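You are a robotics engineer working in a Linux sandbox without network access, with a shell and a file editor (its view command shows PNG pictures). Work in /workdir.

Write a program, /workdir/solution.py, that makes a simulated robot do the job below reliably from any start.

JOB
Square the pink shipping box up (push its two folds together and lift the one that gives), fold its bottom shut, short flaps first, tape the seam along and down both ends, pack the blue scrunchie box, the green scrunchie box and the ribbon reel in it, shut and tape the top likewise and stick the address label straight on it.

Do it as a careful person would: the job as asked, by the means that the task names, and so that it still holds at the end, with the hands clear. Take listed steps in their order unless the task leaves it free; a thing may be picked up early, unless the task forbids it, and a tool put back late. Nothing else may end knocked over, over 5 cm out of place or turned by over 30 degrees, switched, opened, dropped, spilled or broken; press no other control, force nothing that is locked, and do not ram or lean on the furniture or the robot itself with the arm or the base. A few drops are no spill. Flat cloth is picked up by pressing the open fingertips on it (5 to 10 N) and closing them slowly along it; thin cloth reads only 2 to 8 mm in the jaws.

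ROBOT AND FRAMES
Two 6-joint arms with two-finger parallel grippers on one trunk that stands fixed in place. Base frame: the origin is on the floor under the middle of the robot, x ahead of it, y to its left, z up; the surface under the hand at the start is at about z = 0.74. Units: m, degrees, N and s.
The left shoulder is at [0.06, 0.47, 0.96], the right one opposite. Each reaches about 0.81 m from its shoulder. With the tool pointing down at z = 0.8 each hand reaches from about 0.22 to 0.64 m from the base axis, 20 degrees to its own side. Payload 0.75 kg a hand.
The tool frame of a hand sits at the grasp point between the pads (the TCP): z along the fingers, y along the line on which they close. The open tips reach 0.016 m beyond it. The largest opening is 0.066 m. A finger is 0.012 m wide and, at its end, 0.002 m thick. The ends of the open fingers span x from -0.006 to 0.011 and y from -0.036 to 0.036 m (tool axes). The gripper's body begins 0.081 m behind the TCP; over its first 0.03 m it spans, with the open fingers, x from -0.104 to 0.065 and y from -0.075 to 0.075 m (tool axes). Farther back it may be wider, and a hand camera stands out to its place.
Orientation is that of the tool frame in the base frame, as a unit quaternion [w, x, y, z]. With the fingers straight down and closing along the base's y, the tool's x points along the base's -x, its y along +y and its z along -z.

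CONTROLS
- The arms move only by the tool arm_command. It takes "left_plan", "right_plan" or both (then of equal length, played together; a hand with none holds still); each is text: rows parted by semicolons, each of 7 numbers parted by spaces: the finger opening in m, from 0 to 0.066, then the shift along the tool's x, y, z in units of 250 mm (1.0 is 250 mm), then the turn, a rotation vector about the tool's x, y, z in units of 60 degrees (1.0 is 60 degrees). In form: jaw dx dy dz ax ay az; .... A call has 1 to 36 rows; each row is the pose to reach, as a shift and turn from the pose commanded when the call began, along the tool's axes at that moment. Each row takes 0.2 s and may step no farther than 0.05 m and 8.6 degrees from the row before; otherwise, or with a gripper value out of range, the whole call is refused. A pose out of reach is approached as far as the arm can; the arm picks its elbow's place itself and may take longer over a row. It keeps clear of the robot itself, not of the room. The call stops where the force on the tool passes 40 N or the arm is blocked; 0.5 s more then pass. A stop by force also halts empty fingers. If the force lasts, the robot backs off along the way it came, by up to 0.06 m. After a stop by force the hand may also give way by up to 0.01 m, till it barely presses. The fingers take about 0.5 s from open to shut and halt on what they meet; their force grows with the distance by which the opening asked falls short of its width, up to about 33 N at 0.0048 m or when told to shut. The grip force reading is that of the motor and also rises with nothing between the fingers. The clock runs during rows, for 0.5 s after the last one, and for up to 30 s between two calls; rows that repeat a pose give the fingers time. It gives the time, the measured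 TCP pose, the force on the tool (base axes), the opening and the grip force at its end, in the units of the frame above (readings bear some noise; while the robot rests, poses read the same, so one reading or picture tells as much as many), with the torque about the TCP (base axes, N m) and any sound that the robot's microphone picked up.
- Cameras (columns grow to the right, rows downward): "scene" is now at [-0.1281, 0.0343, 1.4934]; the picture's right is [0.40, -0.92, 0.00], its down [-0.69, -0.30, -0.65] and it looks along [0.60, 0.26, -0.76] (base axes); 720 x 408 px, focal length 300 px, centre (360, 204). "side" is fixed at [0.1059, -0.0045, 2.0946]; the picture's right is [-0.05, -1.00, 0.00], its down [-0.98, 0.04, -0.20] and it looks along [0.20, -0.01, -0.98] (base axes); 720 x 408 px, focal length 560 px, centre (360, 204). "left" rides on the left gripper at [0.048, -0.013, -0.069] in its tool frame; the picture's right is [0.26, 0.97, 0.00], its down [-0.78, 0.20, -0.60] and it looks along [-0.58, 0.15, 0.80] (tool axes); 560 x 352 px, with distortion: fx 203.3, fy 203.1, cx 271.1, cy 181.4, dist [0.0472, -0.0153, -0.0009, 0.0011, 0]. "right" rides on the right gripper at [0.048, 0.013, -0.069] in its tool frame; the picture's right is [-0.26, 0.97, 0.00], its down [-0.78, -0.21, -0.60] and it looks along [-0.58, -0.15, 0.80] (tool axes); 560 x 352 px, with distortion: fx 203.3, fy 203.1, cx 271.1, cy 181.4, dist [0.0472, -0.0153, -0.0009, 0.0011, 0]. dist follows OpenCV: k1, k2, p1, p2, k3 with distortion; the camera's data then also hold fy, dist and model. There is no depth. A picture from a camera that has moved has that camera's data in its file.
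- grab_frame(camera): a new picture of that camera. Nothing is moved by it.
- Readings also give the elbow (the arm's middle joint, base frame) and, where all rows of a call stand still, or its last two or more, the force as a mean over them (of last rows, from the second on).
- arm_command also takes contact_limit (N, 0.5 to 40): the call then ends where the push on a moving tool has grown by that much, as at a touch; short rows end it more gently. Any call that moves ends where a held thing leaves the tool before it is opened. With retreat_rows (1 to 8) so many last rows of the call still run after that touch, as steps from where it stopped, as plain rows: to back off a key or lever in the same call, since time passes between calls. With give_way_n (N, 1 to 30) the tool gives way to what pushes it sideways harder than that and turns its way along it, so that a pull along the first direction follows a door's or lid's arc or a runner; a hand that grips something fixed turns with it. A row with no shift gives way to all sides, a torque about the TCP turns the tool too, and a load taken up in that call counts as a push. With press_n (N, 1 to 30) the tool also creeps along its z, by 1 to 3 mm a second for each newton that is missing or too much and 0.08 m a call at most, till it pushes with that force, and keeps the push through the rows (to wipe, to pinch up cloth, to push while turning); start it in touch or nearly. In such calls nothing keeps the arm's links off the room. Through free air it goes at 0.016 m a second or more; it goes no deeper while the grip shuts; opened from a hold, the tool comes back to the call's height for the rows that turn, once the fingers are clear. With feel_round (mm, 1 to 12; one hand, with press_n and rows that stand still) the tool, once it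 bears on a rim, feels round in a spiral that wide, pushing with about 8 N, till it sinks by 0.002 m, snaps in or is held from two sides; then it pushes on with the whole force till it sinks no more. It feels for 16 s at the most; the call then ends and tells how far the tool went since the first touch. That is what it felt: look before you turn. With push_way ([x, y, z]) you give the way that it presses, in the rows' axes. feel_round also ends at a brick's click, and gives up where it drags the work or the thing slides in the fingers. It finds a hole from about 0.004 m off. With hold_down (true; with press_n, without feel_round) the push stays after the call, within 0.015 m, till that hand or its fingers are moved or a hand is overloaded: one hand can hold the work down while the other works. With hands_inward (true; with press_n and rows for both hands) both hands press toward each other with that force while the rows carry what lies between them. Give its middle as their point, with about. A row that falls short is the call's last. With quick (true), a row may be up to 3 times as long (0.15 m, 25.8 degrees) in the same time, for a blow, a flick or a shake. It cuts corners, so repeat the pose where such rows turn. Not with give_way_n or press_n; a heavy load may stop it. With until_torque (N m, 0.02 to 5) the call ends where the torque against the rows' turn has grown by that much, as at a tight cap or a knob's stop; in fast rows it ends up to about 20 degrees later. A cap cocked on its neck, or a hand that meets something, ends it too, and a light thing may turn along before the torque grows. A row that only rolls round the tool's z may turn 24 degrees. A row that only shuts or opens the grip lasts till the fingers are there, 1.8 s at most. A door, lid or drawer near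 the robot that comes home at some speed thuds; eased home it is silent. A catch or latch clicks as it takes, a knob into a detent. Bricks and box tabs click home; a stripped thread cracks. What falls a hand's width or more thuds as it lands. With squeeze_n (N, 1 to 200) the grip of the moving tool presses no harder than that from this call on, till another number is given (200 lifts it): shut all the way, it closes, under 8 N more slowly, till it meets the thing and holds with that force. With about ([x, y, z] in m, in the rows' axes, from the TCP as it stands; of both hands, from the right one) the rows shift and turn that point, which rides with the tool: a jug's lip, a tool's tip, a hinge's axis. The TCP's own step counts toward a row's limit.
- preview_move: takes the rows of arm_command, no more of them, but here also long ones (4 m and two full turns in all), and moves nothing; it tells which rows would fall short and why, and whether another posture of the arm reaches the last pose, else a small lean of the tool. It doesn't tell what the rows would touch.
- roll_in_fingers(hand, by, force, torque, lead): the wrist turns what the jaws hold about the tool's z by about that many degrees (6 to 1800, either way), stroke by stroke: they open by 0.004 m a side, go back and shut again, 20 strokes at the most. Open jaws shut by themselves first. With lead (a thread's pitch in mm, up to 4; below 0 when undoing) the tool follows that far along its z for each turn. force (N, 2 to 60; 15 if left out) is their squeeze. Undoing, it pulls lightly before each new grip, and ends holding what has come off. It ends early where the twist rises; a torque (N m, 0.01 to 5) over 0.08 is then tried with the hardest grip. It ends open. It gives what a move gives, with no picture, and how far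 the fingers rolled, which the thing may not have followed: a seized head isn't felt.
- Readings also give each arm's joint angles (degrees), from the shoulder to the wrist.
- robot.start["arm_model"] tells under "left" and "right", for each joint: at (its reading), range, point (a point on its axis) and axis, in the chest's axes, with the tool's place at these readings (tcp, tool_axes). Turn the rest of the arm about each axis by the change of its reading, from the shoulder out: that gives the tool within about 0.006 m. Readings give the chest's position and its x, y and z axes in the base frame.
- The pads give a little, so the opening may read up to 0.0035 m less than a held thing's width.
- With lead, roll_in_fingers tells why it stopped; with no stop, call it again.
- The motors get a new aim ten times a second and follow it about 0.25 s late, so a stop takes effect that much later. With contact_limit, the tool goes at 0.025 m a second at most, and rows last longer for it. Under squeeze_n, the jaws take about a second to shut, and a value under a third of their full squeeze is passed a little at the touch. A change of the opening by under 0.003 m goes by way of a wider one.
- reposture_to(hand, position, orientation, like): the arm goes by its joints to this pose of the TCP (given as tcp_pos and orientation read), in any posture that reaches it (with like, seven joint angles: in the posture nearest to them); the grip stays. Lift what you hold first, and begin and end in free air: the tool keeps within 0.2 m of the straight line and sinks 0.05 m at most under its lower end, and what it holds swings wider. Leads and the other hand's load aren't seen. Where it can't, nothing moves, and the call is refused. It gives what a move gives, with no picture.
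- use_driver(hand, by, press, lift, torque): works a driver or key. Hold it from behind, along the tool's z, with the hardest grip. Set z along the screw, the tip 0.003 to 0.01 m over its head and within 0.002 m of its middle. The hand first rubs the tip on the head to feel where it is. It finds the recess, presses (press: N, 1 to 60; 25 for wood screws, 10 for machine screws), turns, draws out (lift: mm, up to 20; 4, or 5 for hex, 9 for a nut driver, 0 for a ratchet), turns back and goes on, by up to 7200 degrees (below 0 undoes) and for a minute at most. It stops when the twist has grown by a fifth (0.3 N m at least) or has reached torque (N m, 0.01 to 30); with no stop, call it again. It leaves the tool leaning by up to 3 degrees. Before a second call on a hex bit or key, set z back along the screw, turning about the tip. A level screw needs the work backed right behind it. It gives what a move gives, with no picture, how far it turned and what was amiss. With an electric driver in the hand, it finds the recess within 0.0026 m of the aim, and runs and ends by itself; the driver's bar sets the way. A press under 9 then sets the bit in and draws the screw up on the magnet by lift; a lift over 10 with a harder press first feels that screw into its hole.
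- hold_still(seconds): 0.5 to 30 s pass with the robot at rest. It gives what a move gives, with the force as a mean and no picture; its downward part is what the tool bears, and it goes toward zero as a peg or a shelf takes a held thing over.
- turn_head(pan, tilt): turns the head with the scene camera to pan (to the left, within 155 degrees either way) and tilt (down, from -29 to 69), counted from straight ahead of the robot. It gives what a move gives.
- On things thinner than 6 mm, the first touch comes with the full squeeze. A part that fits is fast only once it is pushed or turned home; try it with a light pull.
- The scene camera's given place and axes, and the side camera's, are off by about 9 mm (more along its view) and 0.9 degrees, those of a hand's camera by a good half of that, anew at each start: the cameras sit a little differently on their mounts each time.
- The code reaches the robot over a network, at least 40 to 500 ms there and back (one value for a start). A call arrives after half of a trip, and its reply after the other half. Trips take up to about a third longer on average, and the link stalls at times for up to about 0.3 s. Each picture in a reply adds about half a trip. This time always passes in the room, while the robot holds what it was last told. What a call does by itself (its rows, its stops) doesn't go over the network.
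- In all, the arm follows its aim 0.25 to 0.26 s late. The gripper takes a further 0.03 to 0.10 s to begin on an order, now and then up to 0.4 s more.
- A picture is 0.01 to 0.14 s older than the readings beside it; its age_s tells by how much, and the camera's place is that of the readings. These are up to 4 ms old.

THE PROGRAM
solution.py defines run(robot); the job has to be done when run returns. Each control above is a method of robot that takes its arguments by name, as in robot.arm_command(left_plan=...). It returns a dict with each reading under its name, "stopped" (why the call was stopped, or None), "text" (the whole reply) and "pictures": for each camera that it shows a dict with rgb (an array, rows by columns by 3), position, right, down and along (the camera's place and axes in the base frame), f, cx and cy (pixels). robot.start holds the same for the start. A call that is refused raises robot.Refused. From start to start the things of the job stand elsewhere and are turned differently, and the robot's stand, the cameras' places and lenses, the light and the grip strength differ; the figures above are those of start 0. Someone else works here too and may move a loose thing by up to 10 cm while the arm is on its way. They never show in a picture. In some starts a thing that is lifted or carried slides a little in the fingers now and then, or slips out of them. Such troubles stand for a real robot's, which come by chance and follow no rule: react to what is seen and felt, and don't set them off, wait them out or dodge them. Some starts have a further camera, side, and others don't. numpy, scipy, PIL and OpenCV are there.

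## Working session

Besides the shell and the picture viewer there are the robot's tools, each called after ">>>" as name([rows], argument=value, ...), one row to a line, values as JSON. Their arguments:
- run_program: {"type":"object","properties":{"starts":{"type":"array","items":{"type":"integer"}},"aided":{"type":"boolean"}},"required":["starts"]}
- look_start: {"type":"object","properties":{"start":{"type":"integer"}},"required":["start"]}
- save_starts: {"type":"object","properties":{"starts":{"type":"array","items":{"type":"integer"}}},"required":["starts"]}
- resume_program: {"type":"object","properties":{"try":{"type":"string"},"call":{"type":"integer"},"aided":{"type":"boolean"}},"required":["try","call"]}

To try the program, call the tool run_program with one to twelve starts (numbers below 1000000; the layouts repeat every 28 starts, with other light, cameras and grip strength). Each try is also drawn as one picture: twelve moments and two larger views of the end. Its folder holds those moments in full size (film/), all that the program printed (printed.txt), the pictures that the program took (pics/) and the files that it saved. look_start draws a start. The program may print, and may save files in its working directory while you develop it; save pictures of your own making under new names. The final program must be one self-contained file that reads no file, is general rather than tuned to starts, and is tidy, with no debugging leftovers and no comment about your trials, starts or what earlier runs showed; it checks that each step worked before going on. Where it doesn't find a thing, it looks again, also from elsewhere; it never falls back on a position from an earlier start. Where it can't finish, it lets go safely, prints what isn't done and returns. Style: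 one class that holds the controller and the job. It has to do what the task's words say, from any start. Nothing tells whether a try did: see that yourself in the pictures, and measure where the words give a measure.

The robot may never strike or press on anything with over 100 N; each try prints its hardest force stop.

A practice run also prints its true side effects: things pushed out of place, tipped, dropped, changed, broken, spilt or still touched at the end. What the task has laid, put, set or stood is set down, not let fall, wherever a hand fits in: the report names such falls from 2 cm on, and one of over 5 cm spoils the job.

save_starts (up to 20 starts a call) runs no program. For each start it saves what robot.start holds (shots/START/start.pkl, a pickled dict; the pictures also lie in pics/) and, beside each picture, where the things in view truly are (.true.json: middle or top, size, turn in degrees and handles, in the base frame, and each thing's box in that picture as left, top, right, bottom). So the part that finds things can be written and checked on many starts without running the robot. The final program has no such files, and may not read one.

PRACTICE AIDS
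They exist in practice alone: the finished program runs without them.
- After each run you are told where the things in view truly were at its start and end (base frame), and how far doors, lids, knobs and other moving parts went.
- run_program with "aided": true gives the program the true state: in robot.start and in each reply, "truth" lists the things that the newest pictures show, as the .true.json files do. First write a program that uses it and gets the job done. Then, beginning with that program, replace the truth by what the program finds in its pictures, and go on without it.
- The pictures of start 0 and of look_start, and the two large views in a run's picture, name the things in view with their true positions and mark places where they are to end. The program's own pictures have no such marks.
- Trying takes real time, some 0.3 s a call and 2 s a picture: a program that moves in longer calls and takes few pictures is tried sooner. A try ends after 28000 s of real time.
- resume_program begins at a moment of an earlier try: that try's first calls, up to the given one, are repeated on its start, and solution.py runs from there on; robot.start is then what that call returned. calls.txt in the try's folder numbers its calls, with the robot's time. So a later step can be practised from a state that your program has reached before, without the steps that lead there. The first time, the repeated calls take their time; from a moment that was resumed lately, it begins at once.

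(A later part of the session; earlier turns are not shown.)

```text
truly, at the start (base frame, m): scrunchie box middle [0.411, 0.084, 0.757], turned 122.0 degrees; pink shipping box inside top [0.255, -0.14, 0.818], turned -57.0 degrees; scrunchie box middle [0.391, 0.218, 0.757], turned 23.0 degrees; ribbon reel middle [0.492, -0.051, 0.753], turned -53.0 degrees; address label middle [0.537, 0.216, 0.816], turned -115.0 degrees; pink shipping box left wall middle [0.273, -0.091, 0.748], turned to 2.0 degrees (shut 90.0, open 0.0); pink shipping box left top flap middle [0.342, -0.046, 0.748], turned to 0.0 degrees (shut 90.0, open 0.0); pink shipping box front top flap middle [0.362, -0.069, 0.742], turned to 0.0 degrees (shut 90.0, open 0.0); pink shipping box back wall middle [0.373, -0.242, 0.751], turned to 178.0 degrees (shut 90.0, open 0.0); pink shipping box left bottom flap middle [0.205, -0.137, 0.748], turned to 0.0 degrees (shut 90.0, open 0.0); pink shipping box back top flap middle [0.445, -0.194, 0.751], turned to 0.0 degrees (shut 90.0, open 0.0); pink shipping box front bottom flap middle [0.218, -0.164, 0.742], turned to 0.0 degrees (shut 90.0, open 0.0); pink shipping box back bottom flap middle [0.301, -0.289, 0.751], turned to 0.0 degrees (shut 90.0, open 0.0); label feeder middle [0.585, 0.193, 0.777], turned -115.0 degrees; red tape gun middle [0.383, -0.422, 0.769], turned 8.0 degrees; shipping box leaflet middle [0.7, -0.174, 0.873], turned -92.0 degrees
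truly, at the end (base frame, m): pink shipping box middle [0.288, -0.191, 0.864], turned -68.0 degrees; scrunchie box middle [0.29, 0.261, 0.757], turned -89.0 degrees; pink shipping box inside top [0.359, -0.163, 0.906], turned -68.0 degrees; scrunchie box middle [0.391, 0.218, 0.757], turned 23.0 degrees; ribbon reel middle [0.259, 0.149, 0.753], turned 158.0 degrees; address label middle [0.537, 0.216, 0.816], turned -115.0 degrees; pink shipping box right bottom flap middle [0.384, -0.226, 0.908], turned to 90.0 degrees (shut 90.0, open 0.0); pink shipping box right wall middle [0.399, -0.262, 0.864], turned to 90.4 degrees (shut 90.0, open 0.0); pink shipping box front bottom flap middle [0.323, -0.177, 0.912], turned to 90.0 degrees (shut 90.0, open 0.0); pink shipping box back bottom flap middle [0.395, -0.148, 0.912], turned to 90.3 degrees (shut 90.0, open 0.0); red tape gun middle [0.395, -0.42, 0.769], turned 5.0 degrees; pink shipping box right top flap middle [0.399, -0.262, 0.782], turned to 0.0 degrees (shut 90.0, open 0.0); pink shipping box left bottom flap middle [0.334, -0.099, 0.908], turned to 90.0 degrees (shut 90.0, open 0.0); pink shipping box front top flap middle [0.289, -0.191, 0.778], turned to 0.8 degrees (shut 90.0, open 0.0); pink shipping box back wall middle [0.43, -0.134, 0.864], turned to 89.6 degrees (shut 90.0, open 0.0); yellow rag middle [0.493, 0.608, 0.863], its own corners [[0.404, 0.68, 0.863], [0.422, 0.523, 0.863], [0.578, 0.538, 0.866], [0.561, 0.694, 0.863]], 100% lying open
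truly, parts that move: pink shipping box left wall turns from 90 (shut) to 0 (open) degrees: 2 at the start, 2 to 135 on the way, 90.4 at the end; pink shipping box left top flap turns from 90 (shut) to 0 (open) degrees: 0 at the start, -0.1 to 0 on the way, -0.1 at the end; pink shipping box front top flap turns from 90 (shut) to 0 (open) degrees: 0 at the start, -0.1 to 1.5 on the way, 0.8 at the end; pink shipping box back wall turns from 90 (shut) to 0 (open) degrees: 178 at the start, 45 to 178 on the way, 89.6 at the end; pink shipping box left bottom flap turns from 90 (shut) to 0 (open) degrees: 0 at the start, -1 to 139.8 on the way, 90 at the end; pink shipping box back top flap turns from 90 (shut) to 0 (open) degrees: 0 at the start, -0.8 to 3.3 on the way, 1.8 at the end; pink shipping box front bottom flap turns from 90 (shut) to 0 (open) degrees: 0 at the start, -0.4 to 90.3 on the way, 90 at the end; pink shipping box back bottom flap turns from 90 (shut) to 0 (open) degrees: 0 at the start, -8.8 to 90.3 on the way, 90.3 at the end
Try 1: no tape is seen on the left end and the right end.
Try 2: no tape is seen on the left end and the right end.
Try 3: no tape is seen on the left end and the right end.

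start 8: the program ran to its end; ended at 470 s after 193 calls; force stops 0; side effects: none; picture: runs/083_start8/film.png
truly, at the start (base frame, m): pink shipping box middle [0.417, -0.193, 0.742], turned -90.0 degrees; scrunchie box middle [0.335, 0.12, 0.757], turned 90.0 degrees; pink shipping box inside top [0.375, -0.193, 0.818], turned -90.0 degrees; scrunchie box middle [0.463, 0.136, 0.757], turned -70.0 degrees; ribbon reel middle [0.458, -0.046, 0.753], turned 25.0 degrees; address label middle [0.58, 0.082, 0.816], turned -90.0 degrees; pink shipping box left bottom flap middle [0.335, -0.163, 0.748], turned to 0.0 degrees (shut 90.0, open 0.0); pink shipping box left wall middle [0.417, -0.163, 0.748], turned to 2.0 degrees (shut 90.0, open 0.0); pink shipping box front bottom flap middle [0.331, -0.193, 0.742], turned to 0.0 degrees (shut 90.0, open 0.0); pink shipping box left top flap middle [0.499, -0.163, 0.748], turned to 0.0 degrees (shut 90.0, open 0.0); pink shipping box front top flap middle [0.503, -0.193, 0.742], turned to 0.0 degrees (shut 90.0, open 0.0); pink shipping box back wall middle [0.417, -0.343, 0.751], turned to 178.0 degrees (shut 90.0, open 0.0); pink shipping box back bottom flap middle [0.331, -0.343, 0.751], turned to 0.0 degrees (shut 90.0, open 0.0); pink shipping box back top flap middle [0.503, -0.343, 0.751], turned to 0.0 degrees (shut 90.0, open 0.0); label feeder middle [0.633, 0.082, 0.777], turned -90.0 degrees; shipping box leaflet middle [0.766, -0.238, 0.873], turned -90.0 degrees
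truly, at the end (base frame, m): pink shipping box middle [0.415, -0.074, 0.79], turned -91.0 degrees; scrunchie box middle [0.335, 0.12, 0.757], turned 90.0 degrees; pink shipping box inside top [0.338, -0.073, 0.748], turned -91.0 degrees; scrunchie box middle [0.463, 0.136, 0.757], turned -70.0 degrees; ribbon reel middle [0.251, 0.205, 0.753], turned -96.0 degrees; address label middle [0.58, 0.082, 0.816], turned -90.0 degrees; pink shipping box right top flap middle [0.337, -0.182, 0.872], turned to -1.1 degrees (shut 90.0, open 0.0); yellow rag middle [0.544, 0.508, 0.863], its own corners [[0.454, 0.58, 0.863], [0.472, 0.423, 0.863], [0.628, 0.438, 0.866], [0.611, 0.594, 0.863]], 100% lying open; pink shipping box right wall middle [0.337, -0.181, 0.79], turned to 88.8 degrees (shut 90.0, open 0.0); pink shipping box back top flap middle [0.262, -0.075, 0.876], turned to 0.9 degrees (shut 90.0, open 0.0); red tape gun middle [0.445, -0.571, 0.769], turned 12.0 degrees; pink shipping box left top flap middle [0.34, 0.033, 0.872], turned to -0.5 degrees (shut 90.0, open 0.0); pink shipping box front top flap middle [0.414, -0.074, 0.876], turned to 1.0 degrees (shut 90.0, open 0.0); pink shipping box right bottom flap middle [0.337, -0.143, 0.746], turned to 89.9 degrees (shut 90.0, open 0.0); pink shipping box back wall middle [0.261, -0.075, 0.79], turned to 91.2 degrees (shut 90.0, open 0.0)
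truly, parts that move: pink shipping box left bottom flap turns from 90 (shut) to 0 (open) degrees: 0 at the start, -0.2 to 133.9 on the way, 89.9 at the end; pink shipping box left wall turns from 90 (shut) to 0 (open) degrees: 2 at the start, 2 to 135 on the way, 88.8 at the end; pink shipping box front bottom flap turns from 90 (shut) to 0 (open) degrees: 0 at the start, -2.1 to 90.3 on the way, 90.2 at the end; pink shipping box left top flap turns from 90 (shut) to 0 (open) degrees: 0 at the start, -0.6 to 0 on the way, -0.5 at the end; pink shipping box front top flap turns from 90 (shut) to 0 (open) degrees: 0 at the start, -0.2 to 1.4 on the way, 1 at the end; pink shipping box back wall turns from 90 (shut) to 0 (open) degrees: 178 at the start, 45 to 178 on the way, 91.2 at the end; pink shipping box back bottom flap turns from 90 (shut) to 0 (open) degrees: 0 at the start, -10.6 to 90.3 on the way, 90.2 at the end; pink shipping box back top flap turns from 90 (shut) to 0 (open) degrees: 0 at the start, 0 to 6.1 on the way, 0.9 at the end
Try 1: the blue box is no longer where it was.
Try 2: the blue box is no longer where it was.
Try 3: the blue box is no longer where it was.

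start 10: the program ran to its end; ended at 1002 s after 365 calls; force stops 0; side effects: none; picture: runs/083_start10/film.png
truly, at the start (base frame, m): pink shipping box middle [0.417, -0.143, 0.742], turned -90.0 degrees; scrunchie box middle [0.484, 0.048, 0.757], turned -89.0 degrees; pink shipping box inside top [0.375, -0.143, 0.818], turned -90.0 degrees; scrunchie box middle [0.336, 0.151, 0.757], turned -102.0 degrees; ribbon reel middle [0.47, 0.216, 0.753], turned 30.0 degrees; address label middle [0.58, 0.132, 0.816], turned -90.0 degrees; pink shipping box left bottom flap middle [0.335, -0.113, 0.748], turned to 0.0 degrees (shut 90.0, open 0.0); pink shipping box front bottom flap middle [0.331, -0.143, 0.742], turned to 0.0 degrees (shut 90.0, open 0.0); pink shipping box left wall middle [0.417, -0.113, 0.748], turned to 2.0 degrees (shut 90.0, open 0.0); pink shipping box back bottom flap middle [0.331, -0.293, 0.751], turned to 0.0 degrees (shut 90.0, open 0.0); pink shipping box back wall middle [0.417, -0.293, 0.751], turned to 178.0 degrees (shut 90.0, open 0.0); pink shipping box left top flap middle [0.499, -0.113, 0.748], turned to 0.0 degrees (shut 90.0, open 0.0); pink shipping box front top flap middle [0.503, -0.143, 0.742], turned to 0.0 degrees (shut 90.0, open 0.0); pink shipping box back top flap middle [0.503, -0.293, 0.751], turned to 0.0 degrees (shut 90.0, open 0.0); label feeder middle [0.633, 0.132, 0.777], turned -90.0 degrees; yellow rag middle [0.543, 0.558, 0.863], its own corners [[0.454, 0.63, 0.863], [0.472, 0.473, 0.863], [0.628, 0.488, 0.866], [0.611, 0.644, 0.863]], 100% lying open
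truly, at the end (base frame, m): pink shipping box middle [0.426, -0.136, 0.79], turned -67.0 degrees; scrunchie box middle [0.388, -0.204, 0.764], turned 25.0 degrees; pink shipping box inside top [0.356, -0.167, 0.748], turned -67.0 degrees; scrunchie box middle [0.36, -0.139, 0.764], turned 24.0 degrees; ribbon reel middle [0.38, -0.16, 0.794], turned 53.0 degrees; address label middle [0.329, -0.181, 0.84], turned -158.0 degrees; pink shipping box right top flap middle [0.383, -0.232, 0.834], turned to 90.0 degrees (shut 90.0, open 0.0); pink shipping box back top flap middle [0.322, -0.186, 0.838], turned to 90.3 degrees (shut 90.0, open 0.0); pink shipping box right wall middle [0.399, -0.267, 0.79], turned to 88.1 degrees (shut 90.0, open 0.0); pink shipping box back wall middle [0.287, -0.201, 0.79], turned to 91.9 degrees (shut 90.0, open 0.0); pink shipping box front top flap middle [0.391, -0.151, 0.838], turned to 90.2 degrees (shut 90.0, open 0.0); red tape gun middle [0.454, -0.518, 0.769], turned 11.0 degrees; pink shipping box left top flap middle [0.331, -0.105, 0.834], turned to 90.0 degrees (shut 90.0, open 0.0); yellow rag middle [0.543, 0.558, 0.863], its own corners [[0.454, 0.63, 0.863], [0.472, 0.473, 0.863], [0.628, 0.488, 0.866], [0.611, 0.644, 0.863]], 100% lying open; pink shipping box back bottom flap middle [0.322, -0.186, 0.742], turned to 90.0 degrees (shut 90.0, open 0.0); pink shipping box front bottom flap middle [0.391, -0.151, 0.742], turned to 90.0 degrees (shut 90.0, open 0.0)
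truly, parts that move: pink shipping box left bottom flap turns from 90 (shut) to 0 (open) degrees: 0 at the start, 0 to 135.1 on the way, 89.7 at the end; pink shipping box front bottom flap turns from 90 (shut) to 0 (open) degrees: 0 at the start, -0.5 to 90.3 on the way, 90 at the end; pink shipping box left wall turns from 90 (shut) to 0 (open) degrees: 2 at the start, 2 to 135 on the way, 88.1 at the end; pink shipping box back bottom flap turns from 90 (shut) to 0 (open) degrees: 0 at the start, -10.6 to 90.3 on the way, 90 at the end; pink shipping box back wall turns from 90 (shut) to 0 (open) degrees: 178 at the start, 45 to 178 on the way, 91.9 at the end; pink shipping box left top flap turns from 90 (shut) to 0 (open) degrees: 0 at the start, -0.4 to 126.2 on the way, 90 at the end; pink shipping box front top flap turns from 90 (shut) to 0 (open) degrees: 0 at the start, 0 to 90.3 on the way, 90.2 at the end; pink shipping box back top flap turns from 90 (shut) to 0 (open) degrees: 0 at the start, -2.3 to 90.3 on the way, 90.3 at the end
Try 1: no tape is seen on the seam and the left end and the right end.

start 13: the program ran to its end; ended at 587 s after 220 calls; force stops 0; side effects: none; picture: runs/083_start13/film.png
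truly, at the start (base frame, m): scrunchie box middle [0.29, 0.151, 0.757], turned 171.0 degrees; pink shipping box inside top [0.325, -0.093, 0.818], turned -90.0 degrees; scrunchie box middle [0.343, 0.069, 0.757], turned 11.0 degrees; ribbon reel middle [0.396, 0.235, 0.753], turned -36.0 degrees; address label middle [0.53, 0.182, 0.816], turned -90.0 degrees; pink shipping box left wall middle [0.367, -0.063, 0.748], turned to 2.0 degrees (shut 90.0, open 0.0); pink shipping box left bottom flap middle [0.285, -0.063, 0.748], turned to 0.0 degrees (shut 90.0, open 0.0); pink shipping box front bottom flap middle [0.281, -0.093, 0.742], turned to 0.0 degrees (shut 90.0, open 0.0); pink shipping box left top flap middle [0.449, -0.063, 0.748], turned to 0.0 degrees (shut 90.0, open 0.0); pink shipping box front top flap middle [0.453, -0.093, 0.742], turned to 0.0 degrees (shut 90.0, open 0.0); pink shipping box back wall middle [0.367, -0.243, 0.751], turned to 178.0 degrees (shut 90.0, open 0.0); label feeder middle [0.583, 0.182, 0.777], turned -90.0 degrees; pink shipping box back bottom flap middle [0.281, -0.243, 0.751], turned to 0.0 degrees (shut 90.0, open 0.0); pink shipping box back top flap middle [0.453, -0.243, 0.751], turned to 0.0 degrees (shut 90.0, open 0.0); desk lamp middle [0.651, 0.48, 1.088], turned -90.0 degrees; desk lamp switch middle [0.723, 0.433, 0.882], slid to -0.0 (shut 0.0, open 0.002)
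truly, at the end (base frame, m): pink shipping box middle [0.412, -0.07, 0.79], turned -89.0 degrees; scrunchie box middle [0.348, -0.115, 0.764], turned 3.0 degrees; pink shipping box inside top [0.336, -0.07, 0.748], turned -89.0 degrees; scrunchie box middle [0.287, 0.271, 0.757], turned -89.0 degrees; ribbon reel middle [0.396, 0.235, 0.753], turned -36.0 degrees; address label middle [0.53, 0.182, 0.816], turned -90.0 degrees; pink shipping box right top flap middle [0.337, -0.179, 0.872], turned to -0.9 degrees (shut 90.0, open 0.0); red tape gun middle [0.397, -0.472, 0.769], turned 8.0 degrees; pink shipping box right wall middle [0.337, -0.178, 0.79], turned to 89.3 degrees (shut 90.0, open 0.0); pink shipping box back top flap middle [0.258, -0.073, 0.876], turned to -1.3 degrees (shut 90.0, open 0.0); yellow rag middle [0.494, 0.608, 0.863], its own corners [[0.404, 0.68, 0.863], [0.422, 0.523, 0.863], [0.578, 0.538, 0.866], [0.561, 0.694, 0.863]], 100% lying open; pink shipping box left top flap middle [0.334, 0.036, 0.872], turned to -0.7 degrees (shut 90.0, open 0.0); pink shipping box front top flap middle [0.412, -0.07, 0.876], turned to 1.1 degrees (shut 90.0, open 0.0); small gear middle [0.317, -0.672, 0.762], turned -90.0 degrees; pink shipping box right bottom flap middle [0.336, -0.14, 0.746], turned to 89.9 degrees (shut 90.0, open 0.0); bridge pillar middle [0.392, -0.672, 0.756], turned -90.0 degrees
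truly, parts that move: pink shipping box left wall turns from 90 (shut) to 0 (open) degrees: 2 at the start, 2 to 135 on the way, 89.3 at the end; pink shipping box left bottom flap turns from 90 (shut) to 0 (open) degrees: 0 at the start, -0.9 to 138.5 on the way, 89.9 at the end; pink shipping box front bottom flap turns from 90 (shut) to 0 (open) degrees: 0 at the start, -3.9 to 90.3 on the way, 90.2 at the end; pink shipping box left top flap turns from 90 (shut) to 0 (open) degrees: 0 at the start, -0.9 to 0 on the way, -0.7 at the end; pink shipping box front top flap turns from 90 (shut) to 0 (open) degrees: 0 at the start, -0.7 to 1.4 on the way, 1.1 at the end; pink shipping box back wall turns from 90 (shut) to 0 (open) degrees: 178 at the start, 45 to 178 on the way, 90.7 at the end; pink shipping box back bottom flap turns from 90 (shut) to 0 (open) degrees: 0 at the start, -5.1 to 90.3 on the way, 90.1 at the end; pink shipping box back top flap turns from 90 (shut) to 0 (open) degrees: 0 at the start, -1.3 to 2.8 on the way, -1.3 at the end
Try 1: the green box is no longer where it was.
Try 2: the green box is no longer where it was.
Try 3: the green box is no longer where it was.

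start 14: the program ran to its end; ended at 885 s after 329 calls; force stops 0; side effects: none; picture: runs/083_start14/film.png
truly, at the start (base frame, m): pink shipping box middle [0.337, -0.16, 0.742], turned -62.0 degrees; scrunchie box middle [0.293, 0.055, 0.757], turned 128.0 degrees; pink shipping box inside top [0.3, -0.179, 0.818], turned -62.0 degrees; scrunchie box middle [0.485, 0.033, 0.757], turned 5.0 degrees; ribbon reel middle [0.456, 0.222, 0.753], turned 177.0 degrees; address label middle [0.564, 0.144, 0.816], turned -62.0 degrees; pink shipping box left wall middle [0.323, -0.133, 0.748], turned to 2.0 degrees (shut 90.0, open 0.0); pink shipping box left bottom flap middle [0.25, -0.171, 0.748], turned to 0.0 degrees (shut 90.0, open 0.0); pink shipping box front bottom flap middle [0.261, -0.2, 0.742], turned to 0.0 degrees (shut 90.0, open 0.0); pink shipping box left top flap middle [0.396, -0.095, 0.748], turned to 0.0 degrees (shut 90.0, open 0.0); pink shipping box front top flap middle [0.414, -0.119, 0.742], turned to 0.0 degrees (shut 90.0, open 0.0); pink shipping box back wall middle [0.407, -0.292, 0.751], turned to 178.0 degrees (shut 90.0, open 0.0); pink shipping box back bottom flap middle [0.331, -0.332, 0.751], turned to 0.0 degrees (shut 90.0, open 0.0); pink shipping box back top flap middle [0.484, -0.252, 0.751], turned to 0.0 degrees (shut 90.0, open 0.0); label feeder middle [0.61, 0.17, 0.777], turned -62.0 degrees; shipping box leaflet middle [0.682, -0.166, 0.873], turned -92.0 degrees
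truly, at the end (base frame, m): pink shipping box middle [0.443, -0.143, 0.79], turned -66.0 degrees; scrunchie box middle [0.404, -0.204, 0.764], turned 25.0 degrees; pink shipping box inside top [0.373, -0.175, 0.748], turned -66.0 degrees; scrunchie box middle [0.371, -0.136, 0.764], turned 23.0 degrees; ribbon reel middle [0.397, -0.16, 0.794], turned -161.0 degrees; address label middle [0.344, -0.187, 0.84], turned -156.0 degrees; pink shipping box right top flap middle [0.401, -0.236, 0.834], turned to 90.0 degrees (shut 90.0, open 0.0); pink shipping box back top flap middle [0.337, -0.189, 0.838], turned to 90.3 degrees (shut 90.0, open 0.0); pink shipping box right wall middle [0.417, -0.271, 0.79], turned to 90.7 degrees (shut 90.0, open 0.0); pink shipping box back wall middle [0.302, -0.204, 0.79], turned to 89.3 degrees (shut 90.0, open 0.0); pink shipping box front top flap middle [0.408, -0.159, 0.838], turned to 90.2 degrees (shut 90.0, open 0.0); yellow rag middle [0.544, 0.558, 0.863], its own corners [[0.454, 0.63, 0.863], [0.472, 0.473, 0.863], [0.628, 0.488, 0.866], [0.611, 0.644, 0.863]], 100% lying open; pink shipping box left top flap middle [0.344, -0.111, 0.834], turned to 90.0 degrees (shut 90.0, open 0.0); pink shipping box back bottom flap middle [0.337, -0.189, 0.742], turned to 90.0 degrees (shut 90.0, open 0.0); red tape gun middle [0.529, -0.49, 0.769], turned 4.0 degrees; pink shipping box front bottom flap middle [0.408, -0.159, 0.742], turned to 90.0 degrees (shut 90.0, open 0.0)
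truly, parts that move: pink shipping box left wall turns from 90 (shut) to 0 (open) degrees: 2 at the start, 2 to 135 on the way, 90.7 at the end; pink shipping box left bottom flap turns from 90 (shut) to 0 (open) degrees: 0 at the start, -0.8 to 131.1 on the way, 89.7 at the end; pink shipping box front bottom flap turns from 90 (shut) to 0 (open) degrees: 0 at the start, -0.4 to 90.3 on the way, 90 at the end; pink shipping box left top flap turns from 90 (shut) to 0 (open) degrees: 0 at the start, -0.4 to 128.3 on the way, 90 at the end; pink shipping box front top flap turns from 90 (shut) to 0 (open) degrees: 0 at the start, -0.5 to 90.3 on the way, 90.2 at the end; pink shipping box back wall turns from 90 (shut) to 0 (open) degrees: 178 at the start, 45 to 178 on the way, 89.3 at the end; pink shipping box back bottom flap turns from 90 (shut) to 0 (open) degrees: 0 at the start, -9.8 to 90.3 on the way, 90 at the end; pink shipping box back top flap turns from 90 (shut) to 0 (open) degrees: 0 at the start, -1.7 to 90.3 on the way, 90.3 at the end

start 15: the program ran to its end; ended at 160 s after 76 calls; force stops 0; side effects: none; picture: runs/083_start15/film.png
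truly, at the start (base frame, m): pink shipping box middle [0.486, -0.214, 0.742], turned -89.0 degrees; scrunchie box middle [0.42, 0.028, 0.757], turned -144.0 degrees; pink shipping box inside top [0.444, -0.215, 0.818], turned -89.0 degrees; scrunchie box middle [0.37, 0.162, 0.757], turned 27.0 degrees; ribbon reel middle [0.556, -0.025, 0.753], turned -27.0 degrees; address label middle [0.53, 0.12, 0.816], turned -78.0 degrees; pink shipping box front bottom flap middle [0.4, -0.216, 0.742], turned to 0.0 degrees (shut 90.0, open 0.0); pink shipping box left bottom flap middle [0.404, -0.186, 0.748], turned to 0.0 degrees (shut 90.0, open 0.0); pink shipping box back bottom flap middle [0.403, -0.366, 0.751], turned to 0.0 degrees (shut 90.0, open 0.0); pink shipping box left wall middle [0.486, -0.184, 0.748], turned to 2.0 degrees (shut 90.0, open 0.0); pink shipping box back wall middle [0.489, -0.364, 0.751], turned to 178.0 degrees (shut 90.0, open 0.0); pink shipping box left top flap middle [0.568, -0.183, 0.748], turned to 0.0 degrees (shut 90.0, open 0.0); pink shipping box front top flap middle [0.573, -0.213, 0.742], turned to 0.0 degrees (shut 90.0, open 0.0); pink shipping box back top flap middle [0.575, -0.363, 0.751], turned to 0.0 degrees (shut 90.0, open 0.0); red tape gun middle [0.469, -0.538, 0.769], turned 8.0 degrees; label feeder middle [0.582, 0.13, 0.777], turned -78.0 degrees
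truly, at the end (base frame, m): pink shipping box middle [0.486, -0.214, 0.742], turned -89.0 degrees; scrunchie box middle [0.408, 0.083, 0.757], turned -179.0 degrees; pink shipping box inside top [0.444, -0.215, 0.818], turned -89.0 degrees; scrunchie box middle [0.37, 0.162, 0.757], turned 27.0 degrees; ribbon reel middle [0.558, -0.022, 0.753], turned -26.0 degrees; address label middle [0.53, 0.12, 0.816], turned -78.0 degrees; pink shipping box back bottom flap middle [0.403, -0.366, 0.751], turned to 0.0 degrees (shut 90.0, open 0.0); pink shipping box back wall middle [0.489, -0.364, 0.751], turned to 178.0 degrees (shut 90.0, open 0.0); red tape gun middle [0.469, -0.538, 0.769], turned 8.0 degrees; pink shipping box front bottom flap middle [0.4, -0.216, 0.742], turned to 0.0 degrees (shut 90.0, open 0.0); yellow rag middle [0.594, 0.508, 0.863], its own corners [[0.504, 0.58, 0.863], [0.522, 0.423, 0.863], [0.678, 0.438, 0.866], [0.661, 0.594, 0.863]], 100% lying open; pink shipping box left bottom flap middle [0.404, -0.186, 0.748], turned to 0.0 degrees (shut 90.0, open 0.0)
truly, parts that move: pink shipping box front bottom flap turns from 90 (shut) to 0 (open) degrees: 0 at the start, 0 to 0 on the way, 0 at the end; pink shipping box left bottom flap turns from 90 (shut) to 0 (open) degrees: 0 at the start, 0 to 0 on the way, 0 at the end; pink shipping box back bottom flap turns from 90 (shut) to 0 (open) degrees: 0 at the start, 0 to 0 on the way, 0 at the end; pink shipping box left wall turns from 90 (shut) to 0 (open) degrees: 2 at the start, 2 to 2 on the way, 2 at the end; pink shipping box back wall turns from 90 (shut) to 0 (open) degrees: 178 at the start, 178 to 178 on the way, 178 at the end; pink shipping box left top flap turns from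 90 (shut) to 0 (open) degrees: 0 at the start, 0 to 0 on the way, 0 at the end; pink shipping box front top flap turns from 90 (shut) to 0 (open) degrees: 0 at the start, 0 to 0 on the way, 0 at the end; pink shipping box back top flap turns from 90 (shut) to 0 (open) degrees: 0 at the start, 0 to 0 on the way, 0 at the end
Try 1: the fingers missed the reel.
Try 2: the fingers missed the reel.
Try 3: the fingers missed the reel.

start 16: the program ran to its end; ended at 628 s after 238 calls; force stops 0; side effects: none; picture: runs/083_start16/film.png
truly, at the start (base frame, m): pink shipping box middle [0.385, -0.291, 0.742], turned -82.0 degrees; scrunchie box middle [0.358, 0.086, 0.757], turned -165.0 degrees; pink shipping box inside top [0.343, -0.297, 0.818], turned -82.0 degrees; scrunchie box middle [0.452, -0.058, 0.757], turned -103.0 degrees; ribbon reel middle [0.303, -0.107, 0.753], turned 104.0 degrees; address label middle [0.545, 0.022, 0.816], turned -71.0 degrees; pink shipping box left wall middle [0.381, -0.261, 0.748], turned to 2.0 degrees (shut 90.0, open 0.0); pink shipping box left bottom flap middle [0.299, -0.273, 0.748], turned to 0.0 degrees (shut 90.0, open 0.0); pink shipping box front bottom flap middle [0.3, -0.303, 0.742], turned to 0.0 degrees (shut 90.0, open 0.0); pink shipping box left top flap middle [0.462, -0.249, 0.748], turned to 0.0 degrees (shut 90.0, open 0.0); pink shipping box back wall middle [0.406, -0.439, 0.751], turned to 178.0 degrees (shut 90.0, open 0.0); pink shipping box front top flap middle [0.471, -0.279, 0.742], turned to 0.0 degrees (shut 90.0, open 0.0); pink shipping box back bottom flap middle [0.321, -0.452, 0.751], turned to 0.0 degrees (shut 90.0, open 0.0); pink shipping box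 back top flap middle [0.492, -0.427, 0.751], turned to 0.0 degrees (shut 90.0, open 0.0); label feeder middle [0.596, 0.039, 0.777], turned -71.0 degrees; red tape gun middle [0.473, -0.603, 0.769], turned 17.0 degrees
truly, at the end (base frame, m): pink shipping box middle [0.419, -0.074, 0.79], turned -90.0 degrees; scrunchie box middle [0.355, -0.117, 0.764], turned 0.0 degrees; pink shipping box inside top [0.342, -0.075, 0.748], turned -90.0 degrees; scrunchie box middle [0.338, 0.078, 0.757], turned -2.0 degrees; ribbon reel middle [0.398, 0.153, 0.753], turned -76.0 degrees; address label middle [0.545, 0.022, 0.816], turned -71.0 degrees; pink shipping box right top flap middle [0.343, -0.182, 0.872], turned to 0.1 degrees (shut 90.0, open 0.0); yellow rag middle [0.544, 0.458, 0.863], its own corners [[0.454, 0.53, 0.863], [0.472, 0.373, 0.863], [0.628, 0.388, 0.866], [0.611, 0.544, 0.863]], 100% lying open; pink shipping box right wall middle [0.343, -0.182, 0.79], turned to 89.6 degrees (shut 90.0, open 0.0); pink shipping box back top flap middle [0.265, -0.076, 0.876], turned to -1.0 degrees (shut 90.0, open 0.0); pink shipping box left top flap middle [0.342, 0.032, 0.872], turned to -0.4 degrees (shut 90.0, open 0.0); pink shipping box front top flap middle [0.419, -0.074, 0.876], turned to 0.8 degrees (shut 90.0, open 0.0); red tape gun middle [0.478, -0.608, 0.769], turned 17.0 degrees; pink shipping box right bottom flap middle [0.342, -0.144, 0.746], turned to 89.8 degrees (shut 90.0, open 0.0); pink shipping box back wall middle [0.265, -0.076, 0.79], turned to 90.4 degrees (shut 90.0, open 0.0); pink shipping box left wall middle [0.342, 0.032, 0.79], turned to 89.6 degrees (shut 90.0, open 0.0)
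truly, parts that move: pink shipping box left wall turns from 90 (shut) to 0 (open) degrees: 2 at the start, 2 to 135 on the way, 89.6 at the end; pink shipping box left bottom flap turns from 90 (shut) to 0 (open) degrees: 0 at the start, 0 to 130.6 on the way, 89.8 at the end; pink shipping box front bottom flap turns from 90 (shut) to 0 (open) degrees: 0 at the start, -0.5 to 90.3 on the way, 90.2 at the end; pink shipping box left top flap turns from 90 (shut) to 0 (open) degrees: 0 at the start, -0.5 to 0 on the way, -0.4 at the end; pink shipping box back wall turns from 90 (shut) to 0 (open) degrees: 178 at the start, 45 to 178 on the way, 90.4 at the end; pink shipping box front top flap turns from 90 (shut) to 0 (open) degrees: 0 at the start, -1.6 to 1.3 on the way, 0.8 at the end; pink shipping box back bottom flap turns from 90 (shut) to 0 (open) degrees: 0 at the start, -11.2 to 90.3 on the way, 90.1 at the end; pink shipping box back top flap turns from 90 (shut) to 0 (open) degrees: 0 at the start, -1 to 4.1 on the way, -1 at the end
Try 1: the green box lies where it cannot be taken for packing.
Try 2: the green box lies where it cannot be taken for packing.
Try 3: the green box lies where it cannot be taken for packing.
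```

```bash
cd /workdir; for k in 1 4 5 6 7 8 10 13 15 16; do echo "--- $k"; grep -E "FAILED|CRASH|tape |confirm|REFUSED" runs/083_start$k/log.txt | cut -c1-190; done
```

```text
--- 1
   tape seam 9999999999999999999 left end 99999 right end 88899
confirm blue box False
FAILED #193 t456 the blue box is no longer where it was take_item:1080 < pack:1648
confirm blue box False
FAILED #202 t473 the blue box is no longer where it was take_item:1080 < pack:1648
FAILED #282 t663 a long flap jams turn_long_flap:1378 < shut:1412
FAILED #319 t761 the fingers missed a long flap take_long_flap:1370 < shut:1411
FAILED #356 t863 a long flap jams turn_long_flap:1378 < shut:1412
CRASH Failed('a long flap jams') turn_long_flap:1378 < shut:1412 < logged:1903 < persist:1772 < persist:1908 < do:1912 < main:1946 < run:1942
--- 4
   tape seam 9999999999999999999 left end 00000 right end 99999
FAILED #165 t443 no tape is seen on the left end tape:1597
   tape seam 9999999999999999999 left end 43221 right end 99999
FAILED #204 t551 no tape is seen on the left end tape:1597
   tape seam 9999999999999999999 left end 54334 right end 99999
   tape seam 9999999999999999999 left end 22345 right end 99999
FAILED #370 t1027 no tape is seen on the left end tape:1597
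   tape seam 9999999999999999999 left end 23234 right end 99999
FAILED #409 t1136 no tape is seen on the left end tape:1597
   tape seam 9999999999999999999 left end 12323 right end 99999
FAILED #448 t1244 no tape is seen on the left end tape:1597
CRASH Failed('no tape is seen on the left end') tape:1597 < logged:1903 < persist:1772 < persist:1908 < do:1912 < main:1946 < run:1942
--- 5
   tape seam 9999999999999999999 left end 99999 right end 00000
FAILED #164 t384 no tape is seen on the right end tape:1597
   tape seam 9999999999999999999 left end 99999 right end 99999
confirm gun False
FAILED #303 t731 the tape gun is no longer where it was take_gun:1477
confirm gun False
FAILED #308 t739 the tape gun is no longer where it was take_gun:1477
confirm gun False
FAILED #313 t748 the tape gun is no longer where it was take_gun:1477
FAILED #315 t752 the tape gun is no longer where it was take_gun:1477 < logged:1903 < persist:1772
confirm gun False
FAILED #323 t769 the tape gun is no longer where it was take_gun:1477
confirm gun False
FAILED #328 t778 the tape gun is no longer where it was take_gun:1477
confirm gun False
FAILED #333 t787 the tape gun is no longer where it was take_gun:1477
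FAILED #335 t791 the tape gun is no longer where it was take_gun:1477 < logged:1903 < persist:1772
confirm gun False
FAILED #343 t807 the tape gun is no longer where it was take_gun:1477
confirm gun False
FAILED #348 t816 the tape gun is no longer where it was take_gun:1477
confirm gun False
FAILED #353 t824 the tape gun is no longer where it was take_gun:1477
FAILED #355 t829 the tape gun is no longer where it was take_gun:1477 < logged:1903 < persist:1772
CRASH Failed('the tape gun is no longer where it was') take_gun:1477 < logged:1903 < persist:1772 < persist:1908 < tape:1590 < logged:1903 < persist:1772 < persist:1908 < do:1912 < main:1946
--- 6
   tape seam 9999999999999999999 left end 99999 right end 87880
FAILED #183 t507 no tape is seen on the right end tape:1597
   tape seam 9999999999999999999 left end 99999 right end 88890
FAILED #222 t620 no tape is seen on the right end tape:1597
   tape seam 9999999999999999999 left end 99999 right end 88880
FAILED #261 t733 no tape is seen on the right end tape:1597
CRASH Failed('no tape is seen on the right end') tape:1597 < logged:1903 < persist:1772 < persist:1908 < do:1912 < main:1946 < run:1942
--- 7
   tape seam 0999999999999999999 left end 00000 right end 00000
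FAILED #182 t424 no tape is seen on the left end and the right end tape:1597
   tape seam 9999999999999999999 left end 00000 right end 00000
FAILED #221 t515 no tape is seen on the left end and the right end tape:1597
   tape seam 9999999999999999999 left end 00000 right end 00000
FAILED #260 t606 no tape is seen on the left end and the right end tape:1597
CRASH Failed('no tape is seen on the left end and the right end') tape:1597 < logged:1903 < persist:1772 < persist:1908 < do:1912 < main:1946 < run:1942
--- 8
   tape seam 9999999999999999999 left end 99999 right end 99999
confirm blue box False
FAILED #173 t431 the blue box is no longer where it was take_item:1080 < pack:1648
confirm blue box False
FAILED #182 t448 the blue box is no longer where it was take_item:1080 < pack:1648
confirm blue box False
FAILED #191 t466 the blue box is no longer where it was take_item:1080 < pack:1648
CRASH Failed('the blue box is no longer where it was') take_item:1080 < pack:1648 < logged:1903 < persist:1772 < persist:1908 < do:1912 < main:1946 < run:1942
--- 10
   tape seam 9999999999999999999 left end 99999 right end 99999
   tape seam 0000000000000000000 left end 00000 right end 00000
FAILED #300 t820 no tape is seen on the seam and the left end and the right end tape:1597
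   tape seam 9999999999999999999 left end 99999 right end 99889
--- 13
   tape seam 9999999999999999999 left end 99999 right end 88888
confirm green box False
FAILED #200 t541 the green box is no longer where it was take_item:1080 < pack:1648
confirm green box False
FAILED #209 t560 the green box is no longer where it was take_item:1080 < pack:1648
confirm green box False
FAILED #218 t581 the green box is no longer where it was take_item:1080 < pack:1648
CRASH Failed('the green box is no longer where it was') take_item:1080 < pack:1648 < logged:1903 < persist:1772 < persist:1908 < do:1912 < main:1946 < run:1942
--- 15
FAILED #55 t116 the fingers missed the reel take_item:1088 < remove:1106 < remove:1871
FAILED #64 t135 the fingers missed the reel take_item:1088 < remove:1106 < remove:1871
FAILED #73 t153 the fingers missed the reel take_item:1088 < remove:1106 < remove:1871
CRASH Failed('the fingers missed the reel') take_item:1088 < remove:1106 < remove:1871 < clear_table:1121 < open_flat:1229 < logged:1903 < persist:1772 < persist:1908 < do:1912 < main:1946 <
--- 16
   tape seam 9999999999999999999 left end 99999 right end 99999
FAILED #222 t597 the green box lies where it cannot be taken for packing pack:1647
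FAILED #229 t611 the green box lies where it cannot be taken for packing pack:1647
FAILED #236 t625 the green box lies where it cannot be taken for packing pack:1647
CRASH Failed('the green box lies where it cannot be taken for packing') pack:1647 < logged:1903 < persist:1772 < persist:1908 < do:1912 < main:1946 < run:1942
```

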